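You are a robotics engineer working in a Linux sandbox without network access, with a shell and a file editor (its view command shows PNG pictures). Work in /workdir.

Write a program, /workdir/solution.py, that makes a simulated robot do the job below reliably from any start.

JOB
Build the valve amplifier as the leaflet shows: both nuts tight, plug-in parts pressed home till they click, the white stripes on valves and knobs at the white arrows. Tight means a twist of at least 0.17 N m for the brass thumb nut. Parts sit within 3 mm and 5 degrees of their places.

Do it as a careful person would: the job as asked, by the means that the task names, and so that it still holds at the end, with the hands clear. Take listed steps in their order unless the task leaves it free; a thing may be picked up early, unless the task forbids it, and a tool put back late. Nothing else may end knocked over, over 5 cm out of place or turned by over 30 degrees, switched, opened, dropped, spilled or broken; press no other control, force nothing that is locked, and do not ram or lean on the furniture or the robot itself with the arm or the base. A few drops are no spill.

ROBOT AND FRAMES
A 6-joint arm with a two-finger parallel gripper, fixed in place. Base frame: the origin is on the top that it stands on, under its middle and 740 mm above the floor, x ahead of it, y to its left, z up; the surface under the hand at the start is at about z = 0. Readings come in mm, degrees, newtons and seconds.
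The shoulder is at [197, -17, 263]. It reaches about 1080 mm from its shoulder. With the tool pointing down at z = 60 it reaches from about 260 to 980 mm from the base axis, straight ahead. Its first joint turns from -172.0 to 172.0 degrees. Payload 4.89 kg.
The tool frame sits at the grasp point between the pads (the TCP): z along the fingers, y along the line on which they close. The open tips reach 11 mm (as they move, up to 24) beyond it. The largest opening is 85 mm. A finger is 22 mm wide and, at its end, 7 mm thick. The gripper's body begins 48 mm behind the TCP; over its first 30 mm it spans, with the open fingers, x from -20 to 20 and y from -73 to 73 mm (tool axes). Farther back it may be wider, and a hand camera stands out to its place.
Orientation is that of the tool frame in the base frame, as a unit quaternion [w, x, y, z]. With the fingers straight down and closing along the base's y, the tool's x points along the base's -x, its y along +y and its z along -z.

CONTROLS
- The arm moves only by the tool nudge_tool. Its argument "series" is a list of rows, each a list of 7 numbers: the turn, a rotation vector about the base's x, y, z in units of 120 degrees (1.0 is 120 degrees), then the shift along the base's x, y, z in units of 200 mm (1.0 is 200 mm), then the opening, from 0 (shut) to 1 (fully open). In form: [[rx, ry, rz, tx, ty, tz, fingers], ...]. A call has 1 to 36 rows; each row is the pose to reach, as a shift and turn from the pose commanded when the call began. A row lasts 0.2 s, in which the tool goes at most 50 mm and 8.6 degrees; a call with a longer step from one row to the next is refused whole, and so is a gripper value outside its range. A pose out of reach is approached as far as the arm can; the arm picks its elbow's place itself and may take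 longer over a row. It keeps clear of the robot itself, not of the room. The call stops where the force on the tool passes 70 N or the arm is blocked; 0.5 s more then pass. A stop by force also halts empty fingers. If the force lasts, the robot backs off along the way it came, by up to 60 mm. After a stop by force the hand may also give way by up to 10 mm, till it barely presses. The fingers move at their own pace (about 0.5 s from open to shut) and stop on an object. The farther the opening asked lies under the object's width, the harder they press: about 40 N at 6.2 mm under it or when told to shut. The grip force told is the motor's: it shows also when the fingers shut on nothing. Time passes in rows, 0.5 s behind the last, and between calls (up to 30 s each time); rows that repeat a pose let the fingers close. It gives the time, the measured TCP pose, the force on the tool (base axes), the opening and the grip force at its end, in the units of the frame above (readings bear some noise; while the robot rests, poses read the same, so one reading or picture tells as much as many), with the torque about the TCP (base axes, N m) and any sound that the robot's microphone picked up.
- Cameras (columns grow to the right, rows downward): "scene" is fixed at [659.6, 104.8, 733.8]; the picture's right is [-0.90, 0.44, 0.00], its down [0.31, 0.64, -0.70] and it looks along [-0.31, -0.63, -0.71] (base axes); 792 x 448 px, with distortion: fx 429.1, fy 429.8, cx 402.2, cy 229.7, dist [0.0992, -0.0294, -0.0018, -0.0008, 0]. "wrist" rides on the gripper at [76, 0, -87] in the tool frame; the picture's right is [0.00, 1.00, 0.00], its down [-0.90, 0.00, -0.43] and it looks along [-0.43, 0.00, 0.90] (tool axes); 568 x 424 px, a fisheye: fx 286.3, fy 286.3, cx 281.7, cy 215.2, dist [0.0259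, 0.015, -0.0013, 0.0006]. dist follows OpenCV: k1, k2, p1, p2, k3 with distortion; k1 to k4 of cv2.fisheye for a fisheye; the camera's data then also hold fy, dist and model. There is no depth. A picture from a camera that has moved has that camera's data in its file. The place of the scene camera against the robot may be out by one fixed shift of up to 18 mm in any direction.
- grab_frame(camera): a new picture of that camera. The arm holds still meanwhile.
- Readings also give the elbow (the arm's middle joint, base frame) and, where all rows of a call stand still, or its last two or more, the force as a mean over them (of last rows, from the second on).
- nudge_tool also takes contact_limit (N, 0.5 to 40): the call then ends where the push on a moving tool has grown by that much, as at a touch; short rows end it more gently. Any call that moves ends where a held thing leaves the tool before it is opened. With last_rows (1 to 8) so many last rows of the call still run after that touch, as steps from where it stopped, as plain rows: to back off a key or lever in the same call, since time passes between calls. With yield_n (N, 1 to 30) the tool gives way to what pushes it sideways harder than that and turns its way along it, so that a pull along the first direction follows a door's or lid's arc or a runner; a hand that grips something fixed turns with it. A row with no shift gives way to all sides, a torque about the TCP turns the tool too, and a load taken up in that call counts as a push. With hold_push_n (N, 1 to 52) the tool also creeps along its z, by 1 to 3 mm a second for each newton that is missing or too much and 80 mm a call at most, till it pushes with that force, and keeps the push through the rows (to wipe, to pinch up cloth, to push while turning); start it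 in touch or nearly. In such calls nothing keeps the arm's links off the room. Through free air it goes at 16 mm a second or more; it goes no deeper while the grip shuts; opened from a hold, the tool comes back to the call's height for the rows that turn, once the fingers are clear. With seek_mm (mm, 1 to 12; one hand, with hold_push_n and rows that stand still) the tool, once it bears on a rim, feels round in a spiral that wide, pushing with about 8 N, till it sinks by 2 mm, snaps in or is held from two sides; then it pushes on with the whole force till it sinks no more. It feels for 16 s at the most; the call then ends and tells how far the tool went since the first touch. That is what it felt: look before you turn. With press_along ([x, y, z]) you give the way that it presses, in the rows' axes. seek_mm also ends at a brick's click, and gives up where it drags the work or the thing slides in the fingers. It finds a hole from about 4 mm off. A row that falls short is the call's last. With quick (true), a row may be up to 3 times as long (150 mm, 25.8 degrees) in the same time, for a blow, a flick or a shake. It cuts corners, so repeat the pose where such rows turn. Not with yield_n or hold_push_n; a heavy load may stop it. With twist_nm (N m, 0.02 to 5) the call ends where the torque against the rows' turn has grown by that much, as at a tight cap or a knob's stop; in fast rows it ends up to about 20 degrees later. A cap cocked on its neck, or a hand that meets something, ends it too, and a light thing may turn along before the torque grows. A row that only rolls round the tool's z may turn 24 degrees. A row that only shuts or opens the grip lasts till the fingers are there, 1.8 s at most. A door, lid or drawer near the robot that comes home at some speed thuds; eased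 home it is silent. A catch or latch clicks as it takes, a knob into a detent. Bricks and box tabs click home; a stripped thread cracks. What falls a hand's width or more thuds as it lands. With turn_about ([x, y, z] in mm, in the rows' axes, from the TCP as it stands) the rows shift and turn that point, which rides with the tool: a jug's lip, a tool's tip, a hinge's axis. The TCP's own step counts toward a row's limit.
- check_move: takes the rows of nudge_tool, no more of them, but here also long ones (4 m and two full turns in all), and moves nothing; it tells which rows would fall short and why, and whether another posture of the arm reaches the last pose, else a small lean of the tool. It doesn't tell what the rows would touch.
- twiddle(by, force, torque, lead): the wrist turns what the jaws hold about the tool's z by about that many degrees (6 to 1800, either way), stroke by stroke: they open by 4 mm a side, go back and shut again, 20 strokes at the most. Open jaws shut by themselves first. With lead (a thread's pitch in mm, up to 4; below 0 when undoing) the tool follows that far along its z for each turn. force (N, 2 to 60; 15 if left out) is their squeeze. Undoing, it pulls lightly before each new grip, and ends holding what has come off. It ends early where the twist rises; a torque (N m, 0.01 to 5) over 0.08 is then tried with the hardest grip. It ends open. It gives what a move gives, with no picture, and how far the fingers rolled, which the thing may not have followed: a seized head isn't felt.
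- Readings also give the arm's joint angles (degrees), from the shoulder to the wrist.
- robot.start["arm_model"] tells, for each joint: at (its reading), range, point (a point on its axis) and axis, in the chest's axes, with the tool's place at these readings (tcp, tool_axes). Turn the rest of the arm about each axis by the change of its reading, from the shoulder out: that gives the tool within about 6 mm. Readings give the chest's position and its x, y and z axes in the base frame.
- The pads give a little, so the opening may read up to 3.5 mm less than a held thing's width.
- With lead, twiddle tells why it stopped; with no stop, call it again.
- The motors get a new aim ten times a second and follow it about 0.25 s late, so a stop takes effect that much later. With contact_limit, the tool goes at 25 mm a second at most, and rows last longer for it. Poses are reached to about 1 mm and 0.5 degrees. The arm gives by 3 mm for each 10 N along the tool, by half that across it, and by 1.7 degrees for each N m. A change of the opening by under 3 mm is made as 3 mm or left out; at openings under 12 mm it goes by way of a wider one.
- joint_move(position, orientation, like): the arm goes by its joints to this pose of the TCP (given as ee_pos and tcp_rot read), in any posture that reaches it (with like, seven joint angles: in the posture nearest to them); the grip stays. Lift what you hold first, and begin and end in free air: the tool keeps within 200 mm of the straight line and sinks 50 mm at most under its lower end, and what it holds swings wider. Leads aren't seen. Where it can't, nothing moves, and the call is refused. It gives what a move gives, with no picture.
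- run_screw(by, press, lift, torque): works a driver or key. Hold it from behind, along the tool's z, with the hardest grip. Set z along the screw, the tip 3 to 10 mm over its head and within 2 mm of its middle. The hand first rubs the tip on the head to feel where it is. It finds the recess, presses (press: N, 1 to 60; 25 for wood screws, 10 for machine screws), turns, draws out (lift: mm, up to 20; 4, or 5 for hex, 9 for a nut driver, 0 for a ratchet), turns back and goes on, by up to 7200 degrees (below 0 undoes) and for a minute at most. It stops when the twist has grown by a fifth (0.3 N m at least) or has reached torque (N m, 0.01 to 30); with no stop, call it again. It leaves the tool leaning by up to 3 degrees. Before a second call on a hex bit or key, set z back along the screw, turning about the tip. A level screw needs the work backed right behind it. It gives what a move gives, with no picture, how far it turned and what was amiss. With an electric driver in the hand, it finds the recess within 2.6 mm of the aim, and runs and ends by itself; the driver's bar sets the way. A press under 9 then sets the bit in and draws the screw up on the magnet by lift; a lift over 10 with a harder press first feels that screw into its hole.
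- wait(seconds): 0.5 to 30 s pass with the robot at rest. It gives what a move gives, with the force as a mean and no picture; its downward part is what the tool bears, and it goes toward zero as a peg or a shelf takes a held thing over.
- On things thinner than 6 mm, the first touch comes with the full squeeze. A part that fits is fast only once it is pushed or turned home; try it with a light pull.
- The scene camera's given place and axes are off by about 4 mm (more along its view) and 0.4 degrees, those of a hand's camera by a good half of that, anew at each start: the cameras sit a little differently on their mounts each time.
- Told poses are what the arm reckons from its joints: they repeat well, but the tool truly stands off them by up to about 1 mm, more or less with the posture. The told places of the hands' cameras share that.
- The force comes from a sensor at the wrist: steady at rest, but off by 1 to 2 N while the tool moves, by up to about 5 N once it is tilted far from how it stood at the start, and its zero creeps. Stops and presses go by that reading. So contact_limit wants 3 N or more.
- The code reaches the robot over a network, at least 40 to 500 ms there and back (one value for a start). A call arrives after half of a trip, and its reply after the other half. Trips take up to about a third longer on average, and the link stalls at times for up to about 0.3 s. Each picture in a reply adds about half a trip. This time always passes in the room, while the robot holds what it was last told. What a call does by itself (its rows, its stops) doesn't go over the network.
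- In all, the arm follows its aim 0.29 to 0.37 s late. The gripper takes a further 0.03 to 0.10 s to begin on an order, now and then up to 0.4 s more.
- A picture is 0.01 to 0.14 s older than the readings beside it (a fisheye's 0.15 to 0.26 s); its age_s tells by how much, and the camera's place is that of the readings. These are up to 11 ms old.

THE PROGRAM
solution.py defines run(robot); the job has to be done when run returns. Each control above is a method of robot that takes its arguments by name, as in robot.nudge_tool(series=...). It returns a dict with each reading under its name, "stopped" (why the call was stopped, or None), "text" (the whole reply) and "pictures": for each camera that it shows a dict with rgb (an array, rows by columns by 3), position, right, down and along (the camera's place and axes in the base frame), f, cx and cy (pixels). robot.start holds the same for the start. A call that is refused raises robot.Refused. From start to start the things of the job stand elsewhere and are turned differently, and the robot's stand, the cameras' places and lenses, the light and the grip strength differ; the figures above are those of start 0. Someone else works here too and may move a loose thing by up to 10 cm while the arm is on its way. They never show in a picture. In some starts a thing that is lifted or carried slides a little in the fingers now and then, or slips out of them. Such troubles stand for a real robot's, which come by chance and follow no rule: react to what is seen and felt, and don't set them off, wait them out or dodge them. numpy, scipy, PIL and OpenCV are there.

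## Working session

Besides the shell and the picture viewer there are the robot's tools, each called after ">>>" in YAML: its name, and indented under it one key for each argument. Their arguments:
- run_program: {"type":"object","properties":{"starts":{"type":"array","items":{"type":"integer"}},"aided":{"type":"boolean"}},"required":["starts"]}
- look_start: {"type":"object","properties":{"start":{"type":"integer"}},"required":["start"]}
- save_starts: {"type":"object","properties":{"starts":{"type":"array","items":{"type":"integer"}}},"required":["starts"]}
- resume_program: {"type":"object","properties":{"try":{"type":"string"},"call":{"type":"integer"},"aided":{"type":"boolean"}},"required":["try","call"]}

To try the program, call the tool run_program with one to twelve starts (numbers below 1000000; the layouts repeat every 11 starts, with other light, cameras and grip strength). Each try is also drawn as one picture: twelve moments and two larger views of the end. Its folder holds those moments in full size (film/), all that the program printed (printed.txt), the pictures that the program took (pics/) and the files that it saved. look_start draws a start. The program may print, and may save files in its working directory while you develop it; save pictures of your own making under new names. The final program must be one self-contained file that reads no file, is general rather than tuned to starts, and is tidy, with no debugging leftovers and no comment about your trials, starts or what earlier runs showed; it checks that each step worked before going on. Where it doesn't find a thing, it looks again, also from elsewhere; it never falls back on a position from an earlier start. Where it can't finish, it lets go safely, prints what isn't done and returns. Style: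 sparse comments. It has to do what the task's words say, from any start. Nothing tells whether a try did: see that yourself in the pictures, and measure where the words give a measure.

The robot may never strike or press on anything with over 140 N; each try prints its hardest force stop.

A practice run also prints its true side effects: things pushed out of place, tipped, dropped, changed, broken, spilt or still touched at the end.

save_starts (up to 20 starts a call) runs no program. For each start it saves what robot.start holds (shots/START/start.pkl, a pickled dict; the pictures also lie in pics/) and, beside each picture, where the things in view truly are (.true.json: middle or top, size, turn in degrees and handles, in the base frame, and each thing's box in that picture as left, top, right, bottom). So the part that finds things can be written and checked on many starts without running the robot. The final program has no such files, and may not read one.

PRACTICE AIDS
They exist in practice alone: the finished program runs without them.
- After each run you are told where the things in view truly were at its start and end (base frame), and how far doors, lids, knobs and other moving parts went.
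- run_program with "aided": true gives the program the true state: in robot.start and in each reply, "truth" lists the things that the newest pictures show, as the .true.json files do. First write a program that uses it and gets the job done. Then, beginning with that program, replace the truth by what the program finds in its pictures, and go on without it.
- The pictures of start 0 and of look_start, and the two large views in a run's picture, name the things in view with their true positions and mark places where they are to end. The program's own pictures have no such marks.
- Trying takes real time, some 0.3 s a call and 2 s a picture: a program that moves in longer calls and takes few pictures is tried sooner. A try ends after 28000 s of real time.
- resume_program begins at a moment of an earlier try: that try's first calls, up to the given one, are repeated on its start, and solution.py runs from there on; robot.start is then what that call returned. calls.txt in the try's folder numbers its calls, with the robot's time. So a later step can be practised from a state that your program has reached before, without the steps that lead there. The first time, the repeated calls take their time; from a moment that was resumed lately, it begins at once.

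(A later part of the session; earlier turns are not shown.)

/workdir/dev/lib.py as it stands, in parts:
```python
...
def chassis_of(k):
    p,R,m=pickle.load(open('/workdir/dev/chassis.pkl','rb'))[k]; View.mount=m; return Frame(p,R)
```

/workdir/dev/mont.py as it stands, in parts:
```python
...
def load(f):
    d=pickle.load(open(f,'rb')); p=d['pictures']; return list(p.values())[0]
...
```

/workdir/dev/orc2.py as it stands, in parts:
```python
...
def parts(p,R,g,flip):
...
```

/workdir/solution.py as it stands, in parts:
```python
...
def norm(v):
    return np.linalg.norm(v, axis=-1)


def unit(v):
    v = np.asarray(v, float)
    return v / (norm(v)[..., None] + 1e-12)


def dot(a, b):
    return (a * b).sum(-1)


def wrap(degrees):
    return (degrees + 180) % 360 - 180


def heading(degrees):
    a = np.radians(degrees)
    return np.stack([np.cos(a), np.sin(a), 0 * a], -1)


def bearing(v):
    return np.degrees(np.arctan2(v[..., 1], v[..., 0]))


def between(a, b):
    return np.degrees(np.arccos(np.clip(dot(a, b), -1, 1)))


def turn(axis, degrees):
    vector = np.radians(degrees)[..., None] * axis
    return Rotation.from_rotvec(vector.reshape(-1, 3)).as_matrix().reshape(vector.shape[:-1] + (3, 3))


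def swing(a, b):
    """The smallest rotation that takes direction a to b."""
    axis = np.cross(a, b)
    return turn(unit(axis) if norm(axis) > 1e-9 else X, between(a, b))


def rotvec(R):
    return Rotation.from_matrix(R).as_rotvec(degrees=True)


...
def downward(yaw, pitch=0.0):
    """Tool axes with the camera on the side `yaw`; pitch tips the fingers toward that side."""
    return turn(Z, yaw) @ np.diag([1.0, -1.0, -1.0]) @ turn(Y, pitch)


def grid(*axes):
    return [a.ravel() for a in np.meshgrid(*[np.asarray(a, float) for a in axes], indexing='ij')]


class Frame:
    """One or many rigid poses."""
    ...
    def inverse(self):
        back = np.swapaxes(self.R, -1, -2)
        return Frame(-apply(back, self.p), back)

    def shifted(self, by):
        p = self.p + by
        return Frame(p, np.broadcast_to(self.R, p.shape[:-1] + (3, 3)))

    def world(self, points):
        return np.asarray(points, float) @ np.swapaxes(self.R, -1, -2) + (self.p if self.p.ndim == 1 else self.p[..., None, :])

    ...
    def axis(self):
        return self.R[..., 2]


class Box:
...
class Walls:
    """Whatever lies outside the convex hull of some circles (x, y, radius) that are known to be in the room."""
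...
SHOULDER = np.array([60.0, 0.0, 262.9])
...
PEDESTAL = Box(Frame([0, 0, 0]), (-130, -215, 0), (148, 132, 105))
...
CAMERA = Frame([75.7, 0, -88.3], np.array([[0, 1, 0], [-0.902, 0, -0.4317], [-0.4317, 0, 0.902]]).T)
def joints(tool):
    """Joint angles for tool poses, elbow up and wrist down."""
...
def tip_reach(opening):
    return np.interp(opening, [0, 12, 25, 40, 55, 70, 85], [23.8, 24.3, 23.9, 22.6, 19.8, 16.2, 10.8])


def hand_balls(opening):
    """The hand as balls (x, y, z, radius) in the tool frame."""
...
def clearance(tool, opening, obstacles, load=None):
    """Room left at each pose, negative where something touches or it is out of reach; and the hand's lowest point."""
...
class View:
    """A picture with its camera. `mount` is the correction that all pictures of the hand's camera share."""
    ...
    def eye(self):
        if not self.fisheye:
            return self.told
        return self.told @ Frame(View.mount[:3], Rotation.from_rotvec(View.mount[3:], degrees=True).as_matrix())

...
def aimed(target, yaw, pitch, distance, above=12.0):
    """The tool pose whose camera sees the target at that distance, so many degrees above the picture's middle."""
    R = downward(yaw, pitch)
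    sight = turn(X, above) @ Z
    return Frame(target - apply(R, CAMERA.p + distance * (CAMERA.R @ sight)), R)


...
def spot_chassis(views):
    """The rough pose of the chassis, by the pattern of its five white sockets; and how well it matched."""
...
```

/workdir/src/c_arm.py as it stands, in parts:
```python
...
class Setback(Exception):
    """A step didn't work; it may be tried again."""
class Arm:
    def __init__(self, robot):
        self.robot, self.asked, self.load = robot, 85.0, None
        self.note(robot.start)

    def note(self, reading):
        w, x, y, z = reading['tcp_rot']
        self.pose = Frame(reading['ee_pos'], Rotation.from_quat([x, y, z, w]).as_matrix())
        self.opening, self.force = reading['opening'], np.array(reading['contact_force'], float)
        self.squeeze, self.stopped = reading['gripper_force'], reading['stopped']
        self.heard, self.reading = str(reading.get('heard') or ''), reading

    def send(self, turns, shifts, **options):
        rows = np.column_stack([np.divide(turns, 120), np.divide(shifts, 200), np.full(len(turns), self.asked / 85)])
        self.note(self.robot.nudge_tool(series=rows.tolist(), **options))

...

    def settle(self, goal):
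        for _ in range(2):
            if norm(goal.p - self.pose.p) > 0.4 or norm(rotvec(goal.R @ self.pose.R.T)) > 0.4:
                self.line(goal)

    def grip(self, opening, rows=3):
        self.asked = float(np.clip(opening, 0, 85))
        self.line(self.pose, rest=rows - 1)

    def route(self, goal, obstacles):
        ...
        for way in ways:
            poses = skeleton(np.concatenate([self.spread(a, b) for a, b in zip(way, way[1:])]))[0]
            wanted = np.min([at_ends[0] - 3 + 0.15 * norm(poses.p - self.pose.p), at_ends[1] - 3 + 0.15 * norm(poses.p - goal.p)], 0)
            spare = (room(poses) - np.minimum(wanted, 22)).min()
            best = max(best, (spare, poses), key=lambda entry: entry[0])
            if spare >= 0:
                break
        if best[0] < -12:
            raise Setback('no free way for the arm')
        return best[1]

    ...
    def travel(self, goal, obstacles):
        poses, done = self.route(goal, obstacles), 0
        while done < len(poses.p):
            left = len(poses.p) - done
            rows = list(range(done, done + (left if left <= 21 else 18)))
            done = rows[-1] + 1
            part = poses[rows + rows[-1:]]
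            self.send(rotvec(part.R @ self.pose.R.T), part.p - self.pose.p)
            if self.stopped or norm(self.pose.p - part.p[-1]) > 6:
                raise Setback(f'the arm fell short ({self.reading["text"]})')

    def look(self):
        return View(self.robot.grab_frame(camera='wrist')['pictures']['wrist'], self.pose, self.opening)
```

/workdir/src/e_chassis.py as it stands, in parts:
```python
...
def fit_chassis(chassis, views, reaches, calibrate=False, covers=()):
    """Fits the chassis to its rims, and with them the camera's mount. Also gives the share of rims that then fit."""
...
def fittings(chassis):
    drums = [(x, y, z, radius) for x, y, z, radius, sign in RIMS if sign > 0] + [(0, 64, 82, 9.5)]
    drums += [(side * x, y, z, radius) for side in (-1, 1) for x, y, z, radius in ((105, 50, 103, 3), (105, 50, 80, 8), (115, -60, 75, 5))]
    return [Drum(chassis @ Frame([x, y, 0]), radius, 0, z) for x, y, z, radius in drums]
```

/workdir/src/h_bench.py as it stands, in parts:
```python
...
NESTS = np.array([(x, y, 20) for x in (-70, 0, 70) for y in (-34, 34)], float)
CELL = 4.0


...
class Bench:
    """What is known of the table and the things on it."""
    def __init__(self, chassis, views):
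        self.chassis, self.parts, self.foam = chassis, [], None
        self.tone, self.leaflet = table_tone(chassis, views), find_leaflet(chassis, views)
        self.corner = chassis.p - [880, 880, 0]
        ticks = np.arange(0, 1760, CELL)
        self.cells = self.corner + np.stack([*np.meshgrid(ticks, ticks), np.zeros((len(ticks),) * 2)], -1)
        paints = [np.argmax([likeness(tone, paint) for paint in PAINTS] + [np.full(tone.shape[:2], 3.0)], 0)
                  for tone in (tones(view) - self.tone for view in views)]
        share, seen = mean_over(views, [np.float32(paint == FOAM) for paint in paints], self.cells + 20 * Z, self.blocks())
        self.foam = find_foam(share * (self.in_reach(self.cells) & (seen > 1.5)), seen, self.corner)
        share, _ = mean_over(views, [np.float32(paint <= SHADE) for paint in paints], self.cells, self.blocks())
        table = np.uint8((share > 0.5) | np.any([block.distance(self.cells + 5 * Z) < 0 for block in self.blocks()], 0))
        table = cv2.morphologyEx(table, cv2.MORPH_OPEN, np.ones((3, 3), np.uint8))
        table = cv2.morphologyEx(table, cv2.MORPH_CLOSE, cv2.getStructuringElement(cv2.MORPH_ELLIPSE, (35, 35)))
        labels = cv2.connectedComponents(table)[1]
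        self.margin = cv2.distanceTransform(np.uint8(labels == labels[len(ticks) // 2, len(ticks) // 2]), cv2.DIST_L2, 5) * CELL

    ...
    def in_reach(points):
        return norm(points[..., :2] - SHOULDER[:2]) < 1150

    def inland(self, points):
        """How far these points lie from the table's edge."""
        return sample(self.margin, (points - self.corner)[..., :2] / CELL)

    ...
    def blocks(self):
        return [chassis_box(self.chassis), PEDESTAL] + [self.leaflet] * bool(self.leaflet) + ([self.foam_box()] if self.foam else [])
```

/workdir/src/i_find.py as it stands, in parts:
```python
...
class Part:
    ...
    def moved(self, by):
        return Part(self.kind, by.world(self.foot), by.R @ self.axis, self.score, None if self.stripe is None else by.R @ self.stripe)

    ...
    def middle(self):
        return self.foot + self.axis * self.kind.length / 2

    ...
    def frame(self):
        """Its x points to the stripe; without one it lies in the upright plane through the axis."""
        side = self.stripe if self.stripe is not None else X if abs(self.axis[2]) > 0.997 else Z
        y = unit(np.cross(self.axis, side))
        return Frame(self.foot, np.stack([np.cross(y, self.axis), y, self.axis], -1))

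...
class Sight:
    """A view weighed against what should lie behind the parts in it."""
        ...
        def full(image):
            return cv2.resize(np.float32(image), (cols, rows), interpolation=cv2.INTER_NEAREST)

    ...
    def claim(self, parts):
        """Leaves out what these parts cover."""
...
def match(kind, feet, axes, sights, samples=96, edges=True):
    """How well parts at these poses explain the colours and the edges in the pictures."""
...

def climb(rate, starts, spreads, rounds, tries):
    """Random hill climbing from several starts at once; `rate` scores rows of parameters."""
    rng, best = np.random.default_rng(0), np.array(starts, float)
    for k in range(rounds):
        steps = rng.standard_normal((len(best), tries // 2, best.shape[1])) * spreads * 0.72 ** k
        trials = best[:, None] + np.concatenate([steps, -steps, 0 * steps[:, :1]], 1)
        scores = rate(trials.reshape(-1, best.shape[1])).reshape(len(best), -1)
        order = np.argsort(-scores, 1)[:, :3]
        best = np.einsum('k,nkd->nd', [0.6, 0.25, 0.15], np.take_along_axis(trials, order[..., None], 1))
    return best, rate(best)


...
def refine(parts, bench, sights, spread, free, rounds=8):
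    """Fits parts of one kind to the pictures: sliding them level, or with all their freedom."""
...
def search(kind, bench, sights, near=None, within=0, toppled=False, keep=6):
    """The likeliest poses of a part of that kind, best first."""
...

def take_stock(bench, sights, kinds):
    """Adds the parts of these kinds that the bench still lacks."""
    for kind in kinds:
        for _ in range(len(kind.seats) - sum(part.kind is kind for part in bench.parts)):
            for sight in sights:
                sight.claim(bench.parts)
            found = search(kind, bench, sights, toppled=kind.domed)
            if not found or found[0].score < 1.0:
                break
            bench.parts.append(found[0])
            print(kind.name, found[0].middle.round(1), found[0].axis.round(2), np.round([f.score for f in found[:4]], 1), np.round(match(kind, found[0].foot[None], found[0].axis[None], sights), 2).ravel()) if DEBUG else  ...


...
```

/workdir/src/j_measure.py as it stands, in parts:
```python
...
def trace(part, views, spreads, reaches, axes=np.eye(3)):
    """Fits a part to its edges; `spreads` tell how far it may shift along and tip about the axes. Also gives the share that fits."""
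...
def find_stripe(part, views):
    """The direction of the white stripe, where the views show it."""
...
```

View /tmp/w.png

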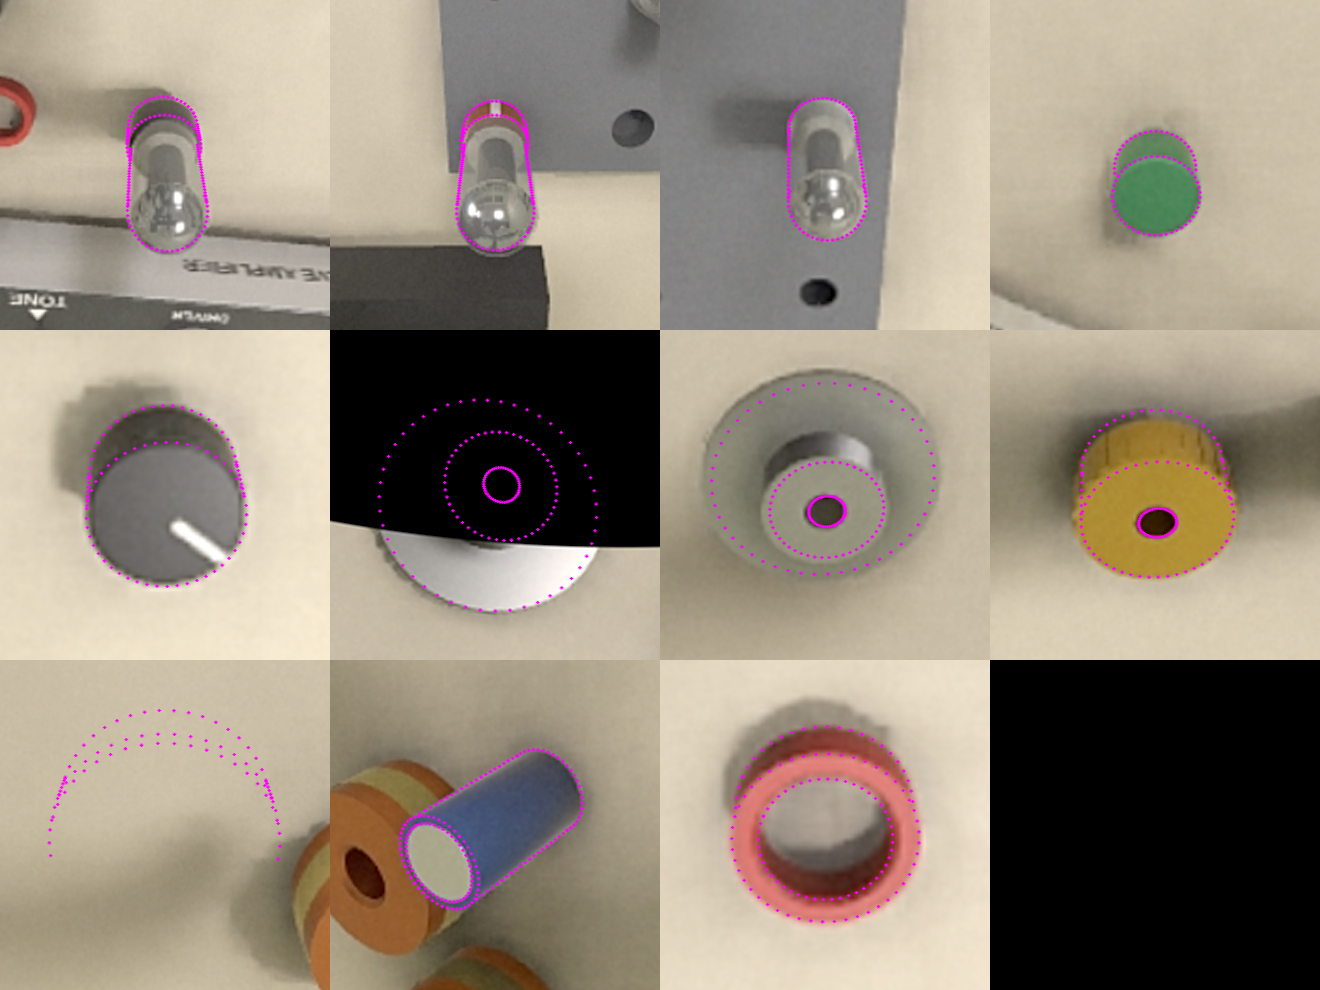

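```bash
cd /workdir; python3 - <<'E'
def sub(f,a,b,cnt=1):
    s=open(f).read(); assert a in s,(f,a); open(f,'w').write(s.replace(a,b,cnt))
f='src/c_arm.py'
sub(f,"        self.robot, self.asked, self.load = robot, 85.0, None\n","        self.robot, self.asked, self.load, self.heard, self.failed = robot, 85.0, None, '', []\n")
sub(f,"""        self.squeeze, self.stopped = reading['gripper_force'], reading['stopped']
        self.heard, self.reading = str(reading.get('heard') or ''), reading
""","""        self.stopped, self.text = reading['stopped'], reading['text']
        self.heard += str(reading.get('heard') or '')
""")
sub(f,"""    def settle(self, goal):
        for _ in range(2):
            if norm(goal.p - self.pose.p) > 0.4 or norm(rotvec(goal.R @ self.pose.R.T)) > 0.4:
                self.line(goal)

    def grip(self, opening, rows=3):
        self.asked = float(np.clip(opening, 0, 85))
        self.line(self.pose, rest=rows - 1)
""","""    def arrive(self, goal, within=5):
        if norm(self.pose.p - goal.p) > within:
            self.failed.append(goal)
            raise Setback(f'the arm fell short ({self.stopped or "out of reach"})')

    def settle(self, goal):
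        for _ in range(2):
            if norm(goal.p - self.pose.p) > 0.3 or norm(rotvec(goal.R @ self.pose.R.T)) > 0.4:
                self.line(goal)

    def feel(self, goal, force, step=4):
        \"\"\"Moves toward the goal till it meets that force; gives the distance left.\"\"\"
        way = unit(goal.p - self.pose.p)
        self.line(goal, step, contact_limit=force)
        return (goal.p - self.pose.p) @ way

    def relax(self):
        if norm(self.force) > 5:
            self.line(self.pose.shifted(self.force * [0.1, 0.1, 0.3]))

    def grip(self, opening):
        self.asked = float(np.clip(opening, 0, 85))
        self.line(self.pose, rest=2)
""")
sub(f,"""            if self.stopped or norm(self.pose.p - part.p[-1]) > 6:
                raise Setback(f'the arm fell short ({self.reading["text"]})')
""","""            self.arrive(part[-1], 6)
""")
sub(f,"""            raise Setback('no free way for the arm')""","""            self.failed.append(goal)
            raise Setback('no free way for the arm')""")
sub(f,"""    def look(self):""","""    def shunned(self, poses):
        \"\"\"How often a move to about these poses has failed.\"\"\"
        return sum((norm(poses.p - pose.p) < 70) * (dot(poses.R, pose.R).sum(-1) > 2.85) for pose in self.failed)

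    def look(self):""")
sub('src/h_bench.py',"        self.chassis, self.parts, self.foam = chassis, [], None\n","        self.chassis, self.parts, self.fitted, self.foam = chassis, [], [], None\n")
s=open('src/h_bench.py').read().rstrip('\n')
s+='''

    def obstacles(self, without=None):
        rim = self.cells[::6, ::6][self.margin[::6, ::6] > 40]
        circles = [(*SHOULDER[:2], 260), (*self.chassis.p[:2], 480)] + [(*part.foot[:2], 140) for part in self.parts]
        solids = [solid for part in self.parts + self.fitted if part is not without for solid in part.solids()]
        return [Walls(circles + np.c_[rim[:, :2], np.full(len(rim), 30)].tolist()), *self.blocks(), *fittings(self.chassis), *solids]

    def skyline(self, point):
        """The height at which the hand and its load may travel over this point."""
        tops = [part.middle[2] + part.kind.length / 2 for part in self.parts + self.fitted if norm((part.middle - point)[:2]) < 130]
        return max([TALLEST] + tops) + 22


'''
s=s.replace("CELL = 4.0\n","CELL, TALLEST = 4.0, 106.0\n")
open('src/h_bench.py','w').write(s)
s=open('src/i_find.py').read()
i=s.index('def take_stock')
s=s[:i]+'''def take_stock(bench, sights, kinds, toppled=False, near=None, within=0):
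    """Adds the parts of these kinds that the bench still lacks."""
    for kind in kinds:
        for _ in range(len(kind.seats) - sum(part.kind is kind for part in bench.parts + bench.fitted)):
            for sight in sights:
                sight.claim(bench.parts + bench.fitted)
            found = search(kind, bench, sights, near, within, toppled or kind.domed)
            if not found or found[0].score < LIKELY:
                break
            bench.parts.append(found[0])


BY_PLAINNESS = [TRANSFORMER, CAPACITOR, FUSE, NUT, RING, RECTIFIER, POWER, KNOB, PLATE, DRIVER]
LIKELY = 2.4


'''
open('src/i_find.py','w').write(s)
E
cat > src/k_plan.py <<'E'
# ---------------------------------------------------------------- planning

SPINS = np.arange(0, 360, 15.0)


def below(height):
    return Box(Frame([0, 0, 0]), (-3000, -3000, -500), (3000, 3000, height))


def around(obstacles, points, reach=330):
    """The obstacles that matter to a hand near these points."""
    return [thing for thing in obstacles if not isinstance(thing, Drum) or thing.distance(points).min() < reach]


def load_balls(held):
    kind = held.kind
    radius = min(kind.radius, kind.length / 2)
    ring = (kind.radius - radius) * heading(np.arange(0, 360, 60.0)) if kind.radius > radius else np.zeros((1, 3))
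    points = (np.linspace(radius, kind.length - radius, 4)[:, None, None] * Z + ring).reshape(-1, 3)
    return np.c_[held.frame.world(points), np.full(len(points), radius + 2)]


def lifted(tool, height, load=None):
    """The tool pose straight above, with the hand and its load at that height or higher."""
    balls = hand_balls(25) if load is None else np.vstack([hand_balls(25), load])
    lowest = (tool.world(balls[:, :3])[..., 2] - balls[:, 3]).min(-1)
    return tool.shifted(np.maximum(height - lowest, 0)[..., None] * Z)


def survey_poses(chassis, count, obstacles, done):
    """Tool poses that see the most of the table that earlier views have seen the least of."""
    x, y = grid(np.arange(-780, 781, 40), np.arange(-780, 781, 40))
    cells = chassis.p + np.c_[x, y, 0 * x]
    cells = cells[(np.hypot(x, y) < (760 if done else 640)) & Bench.in_reach(cells) & (PEDESTAL.distance(cells) > 0)]

    def sees(eyes):
        c = (cells - eyes.p[..., None, :]) @ eyes.R
        up, side = np.degrees(np.arctan2(-c[..., 1], c[..., 2])), np.degrees(np.arctan2(c[..., 0], np.hypot(c[..., 1], c[..., 2])))
        return ((up < 38) & (np.abs(side) < 47) & ((up > -7) | (up > -30) & (np.abs(side) < 15))) * np.minimum(430 / norm(c), 1.2) ** 1.5

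    worth = np.interp(norm(cells - chassis.p), [350, 640], [1, 0.35]) * np.prod([1 - 0.5 * sees(view.eye) for view in done], 0)
    x, y, yaw = grid(np.arange(-480, 481, 60), np.arange(-480, 481, 60), [90, 135, 180, 225, 270])
    p = chassis.p + np.c_[x, y, 345 + 0 * x]
    poses = Frame(p, downward(bearing(p - SHOULDER) + yaw))[np.hypot(x, y) < (500 if done else 370)]
    poses = poses[clearance(poses, 85, obstacles)[0] > 15]
    good, chosen = sees(poses @ CAMERA), []
    for _ in range(count):
        chosen.append((good @ worth).argmax())
        worth = worth * (1 - 0.5 * good[chosen[-1]])
        good[norm((poses @ CAMERA).p - (poses @ CAMERA).p[chosen[-1]]) < 70] = 0
    return [poses[i] for i in chosen]


def viewpoint(arm, obstacles, target, slant, distance, earlier=(), side=None):
    """A tool pose that sees the target about so many degrees off the vertical, and from a new side or the given one."""
    yaw, pitch, far = grid(SPINS, [-40, -28, -16, -4, 10, 24], distance * np.array([1, 1.2, 1.5, 1.9]))
    poses = aimed(target, yaw, pitch, far)
    eyes = (poses @ CAMERA).p
    sight = unit(eyes - target)
    q = joints(poses)
    cost = (np.abs(between(sight, Z) - slant) / 8 + 5 * np.log(far / distance) + 9 * arm.shunned(poses)
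            + norm((q - joints(arm.pose)) * [2, 1, 1, 1, 1, 1]) / 120)
    for view in earlier:
        cost = cost + 5 * np.maximum(1 - between(sight, unit(view.eye.p - target)) / (1.5 * slant + 15), 0)
    if side is not None:
        cost = cost + between(unit(sight * [1, 1, 0]), side) / 12
    line = target + sight[:, None] * np.arange(25, 200, 9.0)[:, None]
    obstacles = around(obstacles, target, 400)
    cost = cost + 6 * (np.min([thing.distance(line).min(-1) for thing in obstacles], 0) < 6)
    for group in np.array_split(np.argsort(cost), 8):
        free = clearance(poses[group], 85, obstacles + [below(TALLEST)])[0] > 18
        if free.any():
            return poses[group[free.argmax()]]
    raise Setback('no place to look from')


class Grasp:
    """A way to hold a part, as tool poses in its frame for each spin; `back` is how far the open hand withdraws."""

    def __init__(self, kind, pitch, corner, spins=SPINS, lower=0.0):
        self.kind, self.pitch, self.spins = kind, pitch, np.array(spins, float)
        R, tip, lean = downward(self.spins, pitch), tip_reach(kind.width), np.radians(abs(pitch))
        if abs(pitch) < 60:
            pad, height = [-np.sign(pitch) * corner, 0, tip], kind.tips - lower + (11 - corner) * np.sin(lean)
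        elif abs(pitch) < 120:
            pad, height = [0, 0, tip - min(kind.width / 2 - 3, 9)], min(kind.tips, kind.length / 2) + 4 - lower
        else:
            pad, height = [np.sign(pitch) * corner, 0, tip], min(kind.tips + 18, kind.length - 2) - (11 - corner) * np.sin(lean)
        self.tools = Frame(height * Z - R @ pad, R)
        self.opening = min(kind.width + 13, 85)
        self.back = 10 + ((kind.length - height) if abs(pitch) < 60 else height * (abs(pitch) > 120)) * abs(np.cos(lean)) + kind.radius * np.sin(lean)


def effort(arm, tools, grasp, obstacles, skyline):
    """The cost of working at these tool poses: tight room and joints near their ends; infinite where the hand doesn't fit."""
    room, lowest = clearance(tools, grasp.opening, obstacles)
    cost = np.where((room > 0.3) & (lowest > 1.0), 0.0, np.inf)
    i = np.nonzero(cost == 0)[0]
    if len(i):
        tools = tools[i]
        near = tools.shifted(-grasp.back * tools.axis)
        path = [tools.shifted(9 * Z), tools.shifted(35 * Z), lifted(tools, skyline + grasp.kind.tips)]
        if grasp.pitch:
            path += [tools.shifted(70 * Z), near, near.shifted(40 * Z), lifted(near, skyline)]
        room = np.min([clearance(poses, grasp.opening, obstacles)[0] for poses in path], 0)
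        roll = np.abs(joints(tools)[:, 5])
        cost[i] = np.where(room > 1, np.maximum(11 - room, 0) ** 2 / 9 + roll / (40 if grasp.kind is NUT else 300)
                           + np.maximum(roll - 155, 0) / 8 + 5 * arm.shunned(tools), np.inf)
    return cost


def plan_direct(arm, bench, part, seat):
    """The cheapest way straight to the seat: cost, grasp, its index, and the part's frame on the seat."""
    kind, best = part.kind, (np.inf,)
    here = around(bench.obstacles(part), part.middle)
    there = [thing for thing in around(bench.obstacles(part), seat.p)
             if not isinstance(thing, Drum) or norm((thing.frame.p - seat.p)[:2]) > 4]
    for pitch in (0,) if kind in (NUT, RING) else (0, 10, -10, 20, -20, 32, -32, 45, -45):
        grasp, extra = Grasp(kind, pitch, min(abs(pitch) / 5, 6)), 0.2 * abs(pitch)
        if extra >= best[0]:
            break
        take = effort(arm, part.frame @ grasp.tools, grasp, here, bench.skyline(part.middle))
        if np.isfinite(take).any():
            put = effort(arm, seat @ grasp.tools, grasp, there, bench.skyline(seat.p))
            if kind.stripe:
                take = take + put + 1.5 * (np.abs(wrap(grasp.spins)) > 45) * kind.domed
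                cost, spin = take.min(), 0
            else:
                cost, spin = take.min() + put.min(), grasp.spins[put.argmin()] - grasp.spins[take.argmin()]
            if cost + extra < best[0]:
                best = (cost + extra, grasp, take.argmin(), seat @ Frame([0, 0, 0], turn(Z, spin)))
    return best


def free_spots(bench, part, count=3):
    """Open places on the table, in easy reach."""
    cells = bench.cells[::5, ::5].reshape(-1, 3)
    cells = cells[(bench.inland(cells) > 60) & (np.abs(norm((cells - SHOULDER)[:, :2]) - 630) < 200)]
    room = np.min([thing.distance(cells + 12 * Z) for thing in bench.obstacles(part)], 0)
    cost = (np.maximum(120 - room, 0) + np.maximum(150 - bench.inland(cells), 0) * 0.7 + norm(cells - bench.chassis.p) / 25
            + np.abs(norm((cells - SHOULDER)[:, :2]) - 620) / 15 + 999 * (room < 55))
    spots = []
    for cell in cells[np.argsort(cost)]:
        if len(spots) < count and all(norm(cell - spot) > 90 for spot in spots):
            spots.append(cell)
    return spots


def plan_staging(arm, bench, part):
    """The cheapest way to stand a part at an open place, or failing that to lay it there."""
    kind, best, spots = part.kind, (np.inf,), free_spots(bench, part)
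    obstacles = bench.obstacles(part)
    here = around(obstacles, part.middle)
    spins = SPINS if abs(part.axis[2]) > 0.997 else bearing(part.frame.R.T @ Z) + np.array([0, 15, -15, 180, 165, 195])
    pitches = [0, 12, 22, 32, 42, 52] + [75, 90, 105, 132, 145] * (not part.upright)
    for pitch in sorted({side * pitch for pitch in pitches for side in (1, -1)}, key=abs):
        lying = abs(pitch) > 60
        for corner, lower in [(min(abs(pitch) / 5, 6), 0)] + [(1, 0), (6, 14 * kind.domed)] * (abs(pitch) > 30):
            extra = 0.03 * abs(pitch) + 12 * lying + 0.8 * (corner == 1) + 0.05 * lower
            if extra >= best[0]:
                continue
            grasp = Grasp(kind, pitch, corner, spins, lower)
            tools = part.frame @ grasp.tools
            take = effort(arm, tools, grasp, here, bench.skyline(part.middle)) + extra + np.maximum(between(tools.axis, -Z) - 40, 0) / 8
            i = take.argmin()
            for rank, spot in enumerate(spots):
                if take[i] + rank < best[0]:
                    R = turn(Z, SPINS) @ (turn(Y, 90.0 * np.sign(pitch)) if lying else np.eye(3)) @ turn(Z, -grasp.spins[i])
                    places = Frame(spot + lying * (kind.radius * Z - kind.length / 2 * R[..., 2]) + 0 * R[..., 2], R)
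                    put = effort(arm, places @ grasp.tools[i], grasp, around(obstacles, spot), bench.skyline(spot))
                    if take[i] + put.min() + rank < best[0]:
                        best = (take[i] + put.min() + rank, grasp, i, places[put.argmin()])
    return best


E
cat > src/m_job.py <<'E'
# ---------------------------------------------------------------- the job

SLIDE, TUMBLE = np.array([5, 5, 0.01, 0.01, 0.01, 0.01]), np.array([5, 5, 3, 5, 5, 5])


class Builder:
    def __init__(self, robot):
        self.robot, self.arm, self.bench = robot, Arm(robot), None
        self.overview, self.held, self.grasp = [], None, None

    # ------------------------------------------------------------ looking

    def obstacles(self):
        return self.bench.obstacles() + [below(TALLEST)]

    def survey(self, chassis, count, obstacles):
        poses = survey_poses(chassis, count, obstacles, self.overview)
        self.arm.asked = 85
        while poses:
            nearest = np.argmin([norm((joints(pose) - joints(self.arm.pose)) * [2, 1, 1, 1, 1, 1]) for pose in poses])
            try:
                self.arm.travel(poses.pop(nearest), obstacles)
            except Setback:
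                pass
            self.overview.append(self.arm.look())

    def look_at(self, target, slant, distance, earlier=(), side=None, without=None):
        self.arm.asked = 85
        for _ in range(3):
            pose = viewpoint(self.arm, self.bench.obstacles(without), target, slant, distance, earlier, side)
            try:
                self.arm.travel(pose, self.obstacles())
                break
            except Setback:
                self.arm.failed.append(pose)
        return self.arm.look()

    def sight(self, view, without=None):
        sight = Sight(view, self.bench)
        sight.claim([part for part in self.bench.parts + self.bench.fitted if part is not without])
        return sight

    def get_bearings(self):
        arm = self.arm
        arm.line(Frame([*arm.pose.p[:2], max(345, arm.pose.p[2])], arm.pose.R))
        chassis, score = spot_chassis([View(self.robot.start['pictures']['scene'])])
        self.survey(chassis, 14, [below(275), Walls([(*SHOULDER[:2], 260), (*chassis.p[:2], 500)])])
        nearest = sorted(self.overview, key=lambda view: between(unit(chassis.p - view.eye.p), view.eye.axis))
        chassis, score = spot_chassis(nearest[:4])
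        chassis, _ = fit_chassis(chassis, self.overview, (5, 3))
        chassis, share = fit_chassis(chassis, self.overview, (3, 2, 1.5), calibrate=True)
        self.bench = Bench(chassis, self.overview)
        take_stock(self.bench, [Sight(view, self.bench) for view in self.overview], BY_PLAINNESS)
        self.measure_chassis()

    def measure_chassis(self):
        views = []
        for slant, distance in ((18, 175), (18, 175), (18, 175), (18, 175), (40, 200), (40, 200)):
            views.append(self.look_at(self.bench.chassis.world([0, -5, 70]), slant, distance, views))
        chassis, share = fit_chassis(self.bench.chassis, views, (4, 2, 1.5), calibrate=True)
        self.bench.chassis = chassis

    def hunt(self, kind, near=None):
        """Looks for a missing part round the place where it was, or all over the table."""
        views = []
        if near is None:
            self.survey(self.bench.chassis, 7, self.bench.obstacles() + [below(200)])
        else:
            for _ in range(3):
                views.append(self.look_at(near * [1, 1, 0], 28, 310, views))
        take_stock(self.bench, [Sight(view, self.bench) for view in views or self.overview], [kind], True, near, 210)

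    def study(self, part):
        """The part as it shows from close by, or None where it isn't there."""
        kind, sights, views, seen = part.kind, [], [], part
        for _ in range(5):
            slant = 46 if kind.domed and kind.stripe and part.upright else 27
            views.append(self.look_at(seen.middle, slant, 190, views, without=part))
            sight = self.sight(views[-1], part)
            guess = refine([seen], self.bench, sights + [sight], 2.5, not part.upright)[0]
            if rating(guess, [sight]) < LIKELY:
                if len(views) - len(sights) > 1:
                    return None
                continue
            sights.append(sight)
            good = [sight.view for sight in sights]
            seen, share = trace(guess, good, SLIDE if part.upright else TUMBLE, (3, 1.5))
            if kind.stripe and part.upright:
                seen.stripe = find_stripe(seen, good)
            if seen.stripe is not None or len(sights) >= (3 if not part.upright else 5 if kind.stripe else 1):
                break
        return seen

    def locate(self, kind):
        bench, last = self.bench, None
        for _ in range(7):
            loose = [part for part in bench.parts if part.kind is kind]
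            if not loose:
                self.hunt(kind)
                continue
            part = min(loose, key=lambda part: norm(part.middle - self.arm.pose.p) + 500 * (not part.upright))
            seen = self.study(part)
            bench.parts.remove(part)
            if seen:
                bench.parts.append(seen)
                return seen
            self.hunt(kind, part.middle)
        raise Setback(f'no {kind.name} in sight')

    # ------------------------------------------------------------ handling

    def pick(self, part, grasp, index):
        arm, kind, bench = self.arm, part.kind, self.bench
        tool = part.frame @ grasp.tools[index]
        near = tool.shifted(-grasp.back * tool.axis)
        arm.asked = grasp.opening
        arm.travel(lifted(near, bench.skyline(part.middle)), self.obstacles())
        arm.line(near, 25)
        arm.arrive(near)
        view = arm.look()
        sight = self.sight(view, part)
        seen, share = trace(part, [view], SLIDE / 2, (3, 1.5))
        if rating(seen, [sight]) < LIKELY - 0.6:
            raise Setback(f'the {kind.name} has been moved')
        if part.upright:
            part.foot = seen.foot
        tool = part.frame @ grasp.tools[index]
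        arm.settle(tool.shifted(-grasp.back * tool.axis))
        if arm.feel(tool, 6, 5) > 2.5:
            arm.failed.append(tool)
            raise Setback('the fingers met something')
        arm.settle(tool)
        arm.grip(kind.width - 2.7 if kind is RING else 0)
        if abs(arm.opening - kind.width) > 3:
            arm.failed.append(tool)
            raise Setback(f'the grip on the {kind.name} is wrong')
        held = part.moved(arm.pose.inverse())
        held = held.moved(Frame([0, 0, 0], swing(held.axis, unit(held.axis * [1, 0, 1]))))
        held.foot[1] = 0
        bench.parts.remove(part)
        self.held, self.grasp, arm.load = held, grasp, load_balls(held)
        arm.line(arm.pose.shifted(20 * Z), 6, rest=0)
        self.check_hold()
        arm.line(lifted(arm.pose, bench.skyline(part.middle), arm.load), 25)
        self.check_hold()

    def check_hold(self):
        if self.held and abs(self.arm.opening - self.held.kind.width) > (1.9 if self.held.kind is RING else 3.5):
            raise Setback(f'the {self.held.kind.name} slipped out')

    def measure_hold(self, view):
        """The held part's pose in the hand as this view shows it."""
        seen, share = trace(self.held.moved(view.tool), [view], np.array([2, 1, 0.3, 0.1, 1, 0.01]), (3, 1.5), view.tool.R)
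        return seen.moved(view.tool.inverse()), share

    def tool_for(self, place):
        """The tool pose that puts the held part at that frame."""
        wanted = place @ self.grasp.tools[self.index]
        R = swing(wanted.R @ self.held.axis, place.axis) @ wanted.R
        if self.held.stripe is not None and self.held.kind.stripe and place.axis[2] > 0.99:
            R = turn(Z, bearing(place.R[:, 0]) - bearing(R @ self.held.stripe)) @ R
        return Frame(place.p - R @ self.held.foot, R)

    def carry(self, place, gap):
        """Brings the held part that far above a place."""
        arm = self.arm
        first, share = self.measure_hold(arm.look())
        arm.travel(lifted(self.tool_for(place).shifted(gap * Z), self.bench.skyline(place.p), arm.load), self.obstacles())
        self.check_hold()
        arm.line(self.tool_for(place).shifted(gap * Z), 20)
        self.check_hold()
        view = arm.look()
        second, share = self.measure_hold(view)
        arm.settle(self.tool_for(place).shifted(gap * Z))

    def let_go(self):
        arm = self.arm
        arm.relax()
        self.held = arm.load = None
        arm.grip(self.grasp.opening)
        self.withdraw()

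    def withdraw(self):
        arm = self.arm
        if self.grasp.pitch:
            arm.line(arm.pose.shifted(-self.grasp.back * arm.pose.axis), 12, rest=0)
        arm.line(lifted(arm.pose, self.bench.skyline(arm.pose.p)), 18)

    def set_down(self, place):
        arm = self.arm
        self.carry(place, 14)
        arm.feel(self.tool_for(place).shifted(-7 * Z), 3.5, 2)
        kind = self.held.kind
        self.bench.parts.append(Part(kind, place.p, place.axis, stripe=None))
        self.let_go()

    def insert(self, seat):
        arm, kind = self.arm, self.held.kind
        self.carry(seat, kind.mouth + 6)
        goal, arm.heard = self.tool_for(seat), ''

        def left():
            return arm.pose.p[2] - goal.p[2]

        arm.feel(goal.shifted(-2 * Z), 4, 3)
        if left() > 1.5 and kind is not NUT:
            arm.feel(goal.shifted(-4 * Z), 10, 2)
        if left() > kind.mouth - (1.0 if kind is NUT else 2.5) and kind is not RING:
            arm.send(np.zeros((6, 3)), np.zeros((6, 3)), hold_push_n=8, seek_mm=3.5, press_along=[0, 0, -1])
            arm.relax()
        self.check_hold()
        if left() > kind.mouth - (1.0 if kind is NUT else 2.5):
            raise Setback(f'the {kind.name} does not go in')
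        if kind is NUT:
            self.tighten()
        elif kind.clicks:
            for force in (27, 38):
                if 'snap' not in arm.heard:
                    arm.feel(arm.pose.shifted(-(left() + 3 + 0.32 * force) * Z), force, 1.2)
        self.let_go()

    def tighten(self):
        arm = self.arm
        for _ in range(3):
            arm.note(self.robot.twiddle(by=1800, lead=1.0, torque=0.23, force=15))
            if 'twist' in str(arm.stopped):
                break

    def fit(self, kind, spot):
        bench, staged = self.bench, 0
        for _ in range(6):
            try:
                part = self.locate(kind)
                seat = bench.chassis @ Frame(spot, turn(Z, -90.0))
                ready = part.upright and (part.stripe is not None or not kind.stripe)
                plan = plan_direct(self.arm, bench, part, seat) if ready else (np.inf,)
                direct = plan[0] < 7 + 10 * staged
                if not direct:
                    other = plan_staging(self.arm, bench, part)
                    direct = plan[0] < other[0] + 5
                    plan = plan if direct else other
                if not np.isfinite(plan[0]):
                    raise Setback(f'no way to take the {kind.name}')
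                _, grasp, self.index, place = plan
                self.grasp = grasp
                self.pick(part, grasp, self.index)
                if direct:
                    self.insert(place)
                    bench.fitted.append(Part(kind, seat.p))
                    return
                self.set_down(place)
                staged += 1
            except Setback as setback:
                print(f'{kind.name}: {setback}')
                if self.grasp:
                    self.let_go()
        raise Setback(f'the {kind.name} is not fitted')

    def build(self):
        self.get_bearings()
        for kind in STEPS:
            for spot in kind.seats:
                self.fit(kind, spot)


E
python3 - <<'E'
s=open('/workdir/src/i_find.py').read()
s=s.replace('''def climb(''','''def rating(part, sights):
    colour, edge = match(part.kind, part.foot[None], part.axis[None], sights)
    return colour[0] + 3 * edge[0]


def climb(''')
open('/workdir/src/i_find.py','w').write(s)
E
mv src/z_survey_test.py dev/; cat > dev/z_calib.py <<'E'
import pickle
def run(robot):
    b=Builder(robot); b.get_bearings(); out={}; print('t',robot.wait(seconds=0.5)['clock'],View.mount,b.bench.chassis.p,len(b.bench.parts))
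    def pack(v): return v
    kinds=STEPS[:5] if b.bench.parts and robot.start['ee_pos'][1]<-540 else STEPS[5:]
    for k in STEPS:
        P=[p for p in b.bench.parts if p.kind is k and p.upright]
        if not P: continue
        p=min(P,key=lambda p:abs(norm(p.foot[:2])-600)); V=[]
        for sl in (25,50,50,60,25,45):
            V.append(b.look_at(p.middle,sl,170,V,without=p))
        out[k.name]=(p.foot,[(v.rgb,v.told.p,v.told.R,v.K,v.dist,v.tool.p,v.tool.R,v.opening) for v in V])
    for nm,t in (('fuseholder',(0,64,72)),('shaft',(115,-60,66)),('bolt',(105,50,85))):
        V=[]
        for sl in (60,60,30): V.append(b.look_at(b.bench.chassis.world(t),sl,150,V))
        out[nm]=(b.bench.chassis.world(t),[(v.rgb,v.told.p,v.told.R,v.K,v.dist,v.tool.p,v.tool.R,v.opening) for v in V])
    pickle.dump((out,View.mount,b.bench.chassis.p,b.bench.chassis.R),open('cal.pkl','wb'))
E
cat src/[a-y]_*.py dev/z_calib.py > solution.py; python3 -c "import solution"
cat > /tmp/p.py <<'E'
exec(open('/workdir/dev/lib.py').read())
class R: pass
for k in map(int,sys.argv[1:]):
    st,V,T=survey(k); F=chassis_of(k); B=Bench(F,V); r=R(); r.start=st; arm=Arm(r)
    B.parts=[Part([q for q in STEPS if q.name==n][0],f,a) for n,f,a in pickle.load(open(f'/tmp/parts{k}.pkl','rb'))]
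    print('L',k); rng=np.random.default_rng(k)
    for kind in STEPS:
        for spot in kind.seats:
            P=[p for p in B.parts if p.kind is kind]
            if not P: continue
            p=P[0]; t0=time.time()
            if kind.stripe and p.upright: p.stripe=heading(rng.uniform(0,360))
            vp=viewpoint(arm,B.obstacles(p),p.middle,46 if kind.domed else 27,190); t1=time.time()
            seat=B.chassis@Frame(spot,turn(Z,-90.0)); a=plan_direct(arm,B,p,seat) if p.upright else (np.inf,); s=f'{kind.name[:6]} {p.middle.round()} d={a[0]:.1f}'+(f' p{a[1].pitch}' if len(a)>1 else '')
            if a[0]>7:
                b=plan_staging(arm,B,p); s+=f' STAGE {b[0]:.1f}'+(f' p{b[1].pitch} {b[3].p.round()} tilt{between((p.frame@b[1].tools[b[2]]).axis,-Z):.0f}' if len(b)>1 else '')
            if a[0]>2.5: print('  ',s,f'{t1-t0:.1f} {time.time()-t1:.1f}s')
            B.parts.remove(p); B.fitted.append(Part(kind,seat.p))
E
(OMP_NUM_THREADS=1 python3 /tmp/p.py 0 1 2 3 4 5 > /tmp/o1 2>&1 & OMP_NUM_THREADS=1 python3 /tmp/p.py 6 7 8 9 10 > /tmp/o2 2>&1; wait); cat /tmp/o1 /tmp/o2
```

```text
L 0
   ring t [ 190. -962.   14.] d=4.1 p-20 0.0 0.1s
   rectif [ 187. -194.   57.] d=9.3 p45 STAGE 1.6 p42 [ 452. -387.    0.] tilt42 0.0 0.6s
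L 1
   rectif [ 240. -187.   57.] d=6.9 p32 0.0 0.2s
   power  [ 131. -258.   46.] d=7.3 p-32 STAGE 1.0 p32 [ 503. -431.    0.] tilt32 0.1 0.4s
   power  [ 239. -258.   52.] d=4.2 p20 0.0 0.3s
   knob [335. -95.   9.] d=4.1 p20 0.0 0.2s
L 2
   clamp  [1050.  278.    6.] d=6.5 p-32 0.0 0.1s
   fuse c [ 49. 250.  14.] d=6.4 p32 0.1 0.2s
   rectif [105. 295.  15.] d=inf STAGE 16.2 p132 [823.  79.  16.] tilt40 0.0 0.4s
   power  [347. 116.  46.] d=5.6 p20 0.0 0.3s
   driver [335. 394.  10.] d=inf STAGE 2.8 p-52 [787. 115.   0.] tilt39 0.0 0.2s
L 3
   ring t [ 285. -987.   14.] d=6.4 p-32 0.0 0.1s
   rectif [269. -38.  16.] d=inf STAGE 16.3 p132 [  69. -686.   16.] tilt42 0.0 0.2s
   power  [   4. -275.   19.] d=inf STAGE inf 0.1 0.1s
   power  [135. -46.  46.] d=inf STAGE inf 0.0 0.1s
   driver [ 206. -214.   42.] d=6.4 p32 0.0 0.3s
   driver [ 243. -248.   28.] d=4.0 p20 0.0 0.3s
   damper [  57. -493.    6.] d=inf STAGE 0.5 p12 [  63. -617.    0.] tilt12 0.1 0.2s
L 4
   rectif [198. -80.  15.] d=inf STAGE 18.3 p145 [  46. -720.   16.] tilt55 0.0 0.2s
   power  [  60. -293.   46.] d=4.7 p-20 0.0 0.2s
   power  [ 136. -265.   52.] d=6.9 p32 0.1 0.2s
   driver [ 206. -265.   42.] d=4.4 p-20 0.0 0.2s
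   damper [  40. -556.    6.] d=9.7 p0 STAGE 0.5 p12 [  70. -614.    0.] tilt12 0.1 0.2s
L 5
   ring t [ 227. -978.   14.] d=4.0 p-20 0.0 0.1s
   thumb  [ 304. -965.    7.] d=inf STAGE 0.9 p-22 [ 518. -494.    0.] tilt22 0.0 0.1s
   rectif [285. -78.  16.] d=inf STAGE 16.6 p132 [ 518. -585.   16.] tilt44 0.0 0.2s
   power  [ 237. -267.   52.] d=4.7 p-20 0.0 0.3s
   damper [ 129. -292.    6.] d=inf STAGE 0.4 p12 [ 518. -534.    0.] tilt12 0.1 0.2s
L 6
   clamp  [ 459. -893.    6.] d=4.0 p-20 0.0 0.1s
   rectif [ 329. -186.   16.] d=inf STAGE 1.6 p-52 [ 463. -478.    0.] tilt37 0.0 0.4s
   power  [ 147. -341.   52.] d=2.7 p10 0.0 0.2s
   power  [ 153. -271.   52.] d=6.7 p32 0.0 0.3s
   driver [ 280. -324.   10.] d=inf STAGE 2.6 p-52 [ 463. -478.    0.] tilt38 0.0 0.3s
   damper [ 320. -118.    6.] d=inf STAGE 0.4 p12 [ 463. -478.    0.] tilt12 0.0 0.1s
   damper [ 201. -130.    6.] d=inf STAGE 1.0 p32 [ 463. -478.    0.] tilt32 0.1 0.2s
L 7
   clamp  [340. -25.   6.] d=4.0 p20 0.0 0.2s
   thumb  [378.  41.   7.] d=inf STAGE 0.4 p12 [525. -97.   0.] tilt12 0.0 0.1s
   rectif [692. 610.  15.] d=inf STAGE 14.5 p-75 [481. -72.  16.] tilt18 0.0 0.1s
   damper [977. 218.   6.] d=inf STAGE 0.4 p-12 [485. 383.   0.] tilt12 0.0 0.1s
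L 8
   clamp  [ 155. -535.    6.] d=9.3 p0 STAGE 9.3 p0 [ 171. -684.    0.] tilt0 0.0 0.7s
   rectif [218. -47.  16.] d=inf STAGE inf 0.0 0.1s
   power  [  70. -258.   14.] d=inf STAGE inf 0.0 0.1s
   power  [ 181. -204.   52.] d=10.8 p45 STAGE 1.7 p42 [ 231. -724.    0.] tilt42 0.0 0.6s
   driver [ 248. -208.   42.] d=4.3 p20 0.0 0.2s
L 9
   thumb  [ 506. -806.    7.] d=inf STAGE 0.5 p-12 [ 184. -720.    0.] tilt12 0.0 0.1s
   rectif [ 235. -106.   16.] d=inf STAGE 1.7 p-52 [ 184. -700.    0.] tilt39 0.0 0.3s
   power  [ 264. -271.   52.] d=2.6 p10 0.0 0.2s
   driver [ 392. -251.   11.] d=inf STAGE 2.9 p-52 [ 184. -700.    0.] tilt41 0.1 0.3s
L 10
   clamp  [ 211. -969.    6.] d=4.0 p-20 0.0 0.1s
   thumb  [ 427. -901.    7.] d=inf STAGE 0.7 p-22 [ 185. -802.    0.] tilt22 0.0 0.1s
   rectif [ 237. -193.   57.] d=6.9 p-32 0.0 0.2s
   power  [ 217. -396.   38.] d=inf STAGE 1.8 p-32 [ 205. -742.    0.] tilt13 0.0 0.3s
```

>>> run_program:
  starts: [0,1]
  aided: true

```text
start 0: the program ran to its end; ended at 459 s after 201 calls; force stops 0; side effects: none; picture: runs/012_start0/film.png
truly, at the start (base frame, mm): amplifier chassis middle [371.0, -625.0, 52.0], turned -177.0 degrees; ring transformer middle [190.0, -965.0, 14.0], turned -25.0 degrees; clamp plate middle [140.0, -522.0, 6.0], turned -172.0 degrees; ring transformer middle [89.0, -858.0, 14.0], turned -10.0 degrees; clamp plate middle [112.0, -644.0, 6.0], turned -136.0 degrees; red damper ring middle [493.0, -166.0, 6.0], turned -84.0 degrees; red damper ring middle [221.0, -481.0, 6.0], turned 99.0 degrees; brass thumb nut middle [429.0, -784.0, 7.0], turned -50.0 degrees; brass thumb nut middle [238.0, -785.0, 7.0], turned -158.0 degrees; power valve middle [297.0, -472.0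, 46.0], turned 20.0 degrees; driver valve middle [255.0, -374.0, 29.0], turned 103.0 degrees; blue capacitor middle [367.0, -868.0, 23.0], turned -78.0 degrees; black knob middle [351.0, -237.0, 9.0], turned 80.0 degrees; power valve middle [209.0, -422.0, 46.0], turned -73.0 degrees; driver valve middle [255.0, -265.0, 42.0], turned 90.0 degrees; blue capacitor middle [219.0, -876.0, 23.0], turned -107.0 degrees
truly, at the end (base frame, mm): amplifier chassis middle [371.0, -625.0, 52.0], turned -177.0 degrees; ring transformer middle [190.0, -965.0, 14.0], turned -25.0 degrees; clamp plate middle [140.0, -522.0, 6.0], turned -172.0 degrees; ring transformer middle [89.0, -858.0, 14.0], turned -10.0 degrees; clamp plate middle [112.0, -644.0, 6.0], turned -136.0 degrees; red damper ring middle [493.0, -166.0, 6.0], turned -84.0 degrees; red damper ring middle [221.0, -481.0, 6.0], turned 99.0 degrees; brass thumb nut middle [429.0, -784.0, 7.0], turned -50.0 degrees; brass thumb nut middle [238.0, -785.0, 7.0], turned -158.0 degrees; power valve middle [297.0, -472.0, 46.0], turned 20.0 degrees; driver valve middle [255.0, -374.0, 29.0], turned 103.0 degrees; blue capacitor middle [367.0, -868.0, 23.0], turned -78.0 degrees; black knob middle [351.0, -237.0, 9.0], turned 80.0 degrees; power valve middle [209.0, -422.0, 46.0], turned -73.0 degrees; driver valve middle [255.0, -265.0, 42.0], turned 90.0 degrees; blue capacitor middle [219.0, -876.0, 23.0], turned -107.0 degrees
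t 94.8 [ 0.78386504  1.53621308  1.58251799  0.22856206  0.17013804 -0.13119192] [ 371.63140764 -627.52149123    0.        ] 17

start 1: the program ran to its end; ended at 404 s after 196 calls; force stops 0; side effects: none; picture: runs/012_start1/film.png
truly, at the start (base frame, mm): amplifier chassis middle [285.0, -550.0, 52.0], turned 90.0 degrees; ring transformer middle [562.0, -703.0, 14.0], turned 51.0 degrees; clamp plate middle [506.0, -573.0, 6.0], turned 48.0 degrees; ring transformer middle [308.0, -912.0, 14.0], turned 147.0 degrees; clamp plate middle [225.0, -905.0, 6.0], turned 90.0 degrees; red damper ring middle [439.0, -263.0, 6.0], turned 149.0 degrees; red damper ring middle [365.0, -157.0, 6.0], turned -92.0 degrees; brass thumb nut middle [413.0, -630.0, 7.0], turned -6.0 degrees; brass thumb nut middle [372.0, -840.0, 7.0], turned 49.0 degrees; power valve middle [132.0, -257.0, 46.0], turned -15.0 degrees; driver valve middle [307.0, -327.0, 42.0], turned 89.0 degrees; blue capacitor middle [457.0, -752.0, 23.0], turned 161.0 degrees; black knob middle [543.0, -297.0, 9.0], turned -134.0 degrees; power valve middle [240.0, -257.0, 52.0], turned 89.0 degrees; driver valve middle [348.0, -254.0, 29.0], turned 29.0 degrees; blue capacitor middle [168.0, -785.0, 23.0], turned -125.0 degrees
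truly, at the end (base frame, mm): amplifier chassis middle [285.0, -550.0, 52.0], turned 90.0 degrees; ring transformer middle [562.0, -703.0, 14.0], turned 51.0 degrees; clamp plate middle [506.0, -573.0, 6.0], turned 48.0 degrees; ring transformer middle [308.0, -912.0, 14.0], turned 147.0 degrees; clamp plate middle [225.0, -905.0, 6.0], turned 90.0 degrees; red damper ring middle [439.0, -263.0, 6.0], turned 149.0 degrees; red damper ring middle [365.0, -157.0, 6.0], turned -92.0 degrees; brass thumb nut middle [413.0, -630.0, 7.0], turned -6.0 degrees; brass thumb nut middle [372.0, -840.0, 7.0], turned 49.0 degrees; power valve middle [132.0, -257.0, 46.0], turned -15.0 degrees; driver valve middle [307.0, -327.0, 42.0], turned 89.0 degrees; blue capacitor middle [457.0, -752.0, 23.0], turned 161.0 degrees; black knob middle [543.0, -297.0, 9.0], turned -134.0 degrees; power valve middle [240.0, -257.0, 52.0], turned 89.0 degrees; driver valve middle [348.0, -254.0, 29.0], turned 29.0 degrees; blue capacitor middle [168.0, -785.0, 23.0], turned -125.0 degrees
t 83.8 [ 1.04043416  1.02549494  2.08886478 -0.01462194 -0.16504246  0.18770823] [ 282.72615417 -550.75269136    0.        ] 18
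```

```bash
cd /workdir; ls -d runs/*|tail -3; tail -3 runs/012_start0/calls.txt
```

```text
runs/011_start7
runs/012_start0
runs/012_start1
199 454.4 s grab_frame
200 458.7 s nudge_tool
201 458.9 s grab_frame
```

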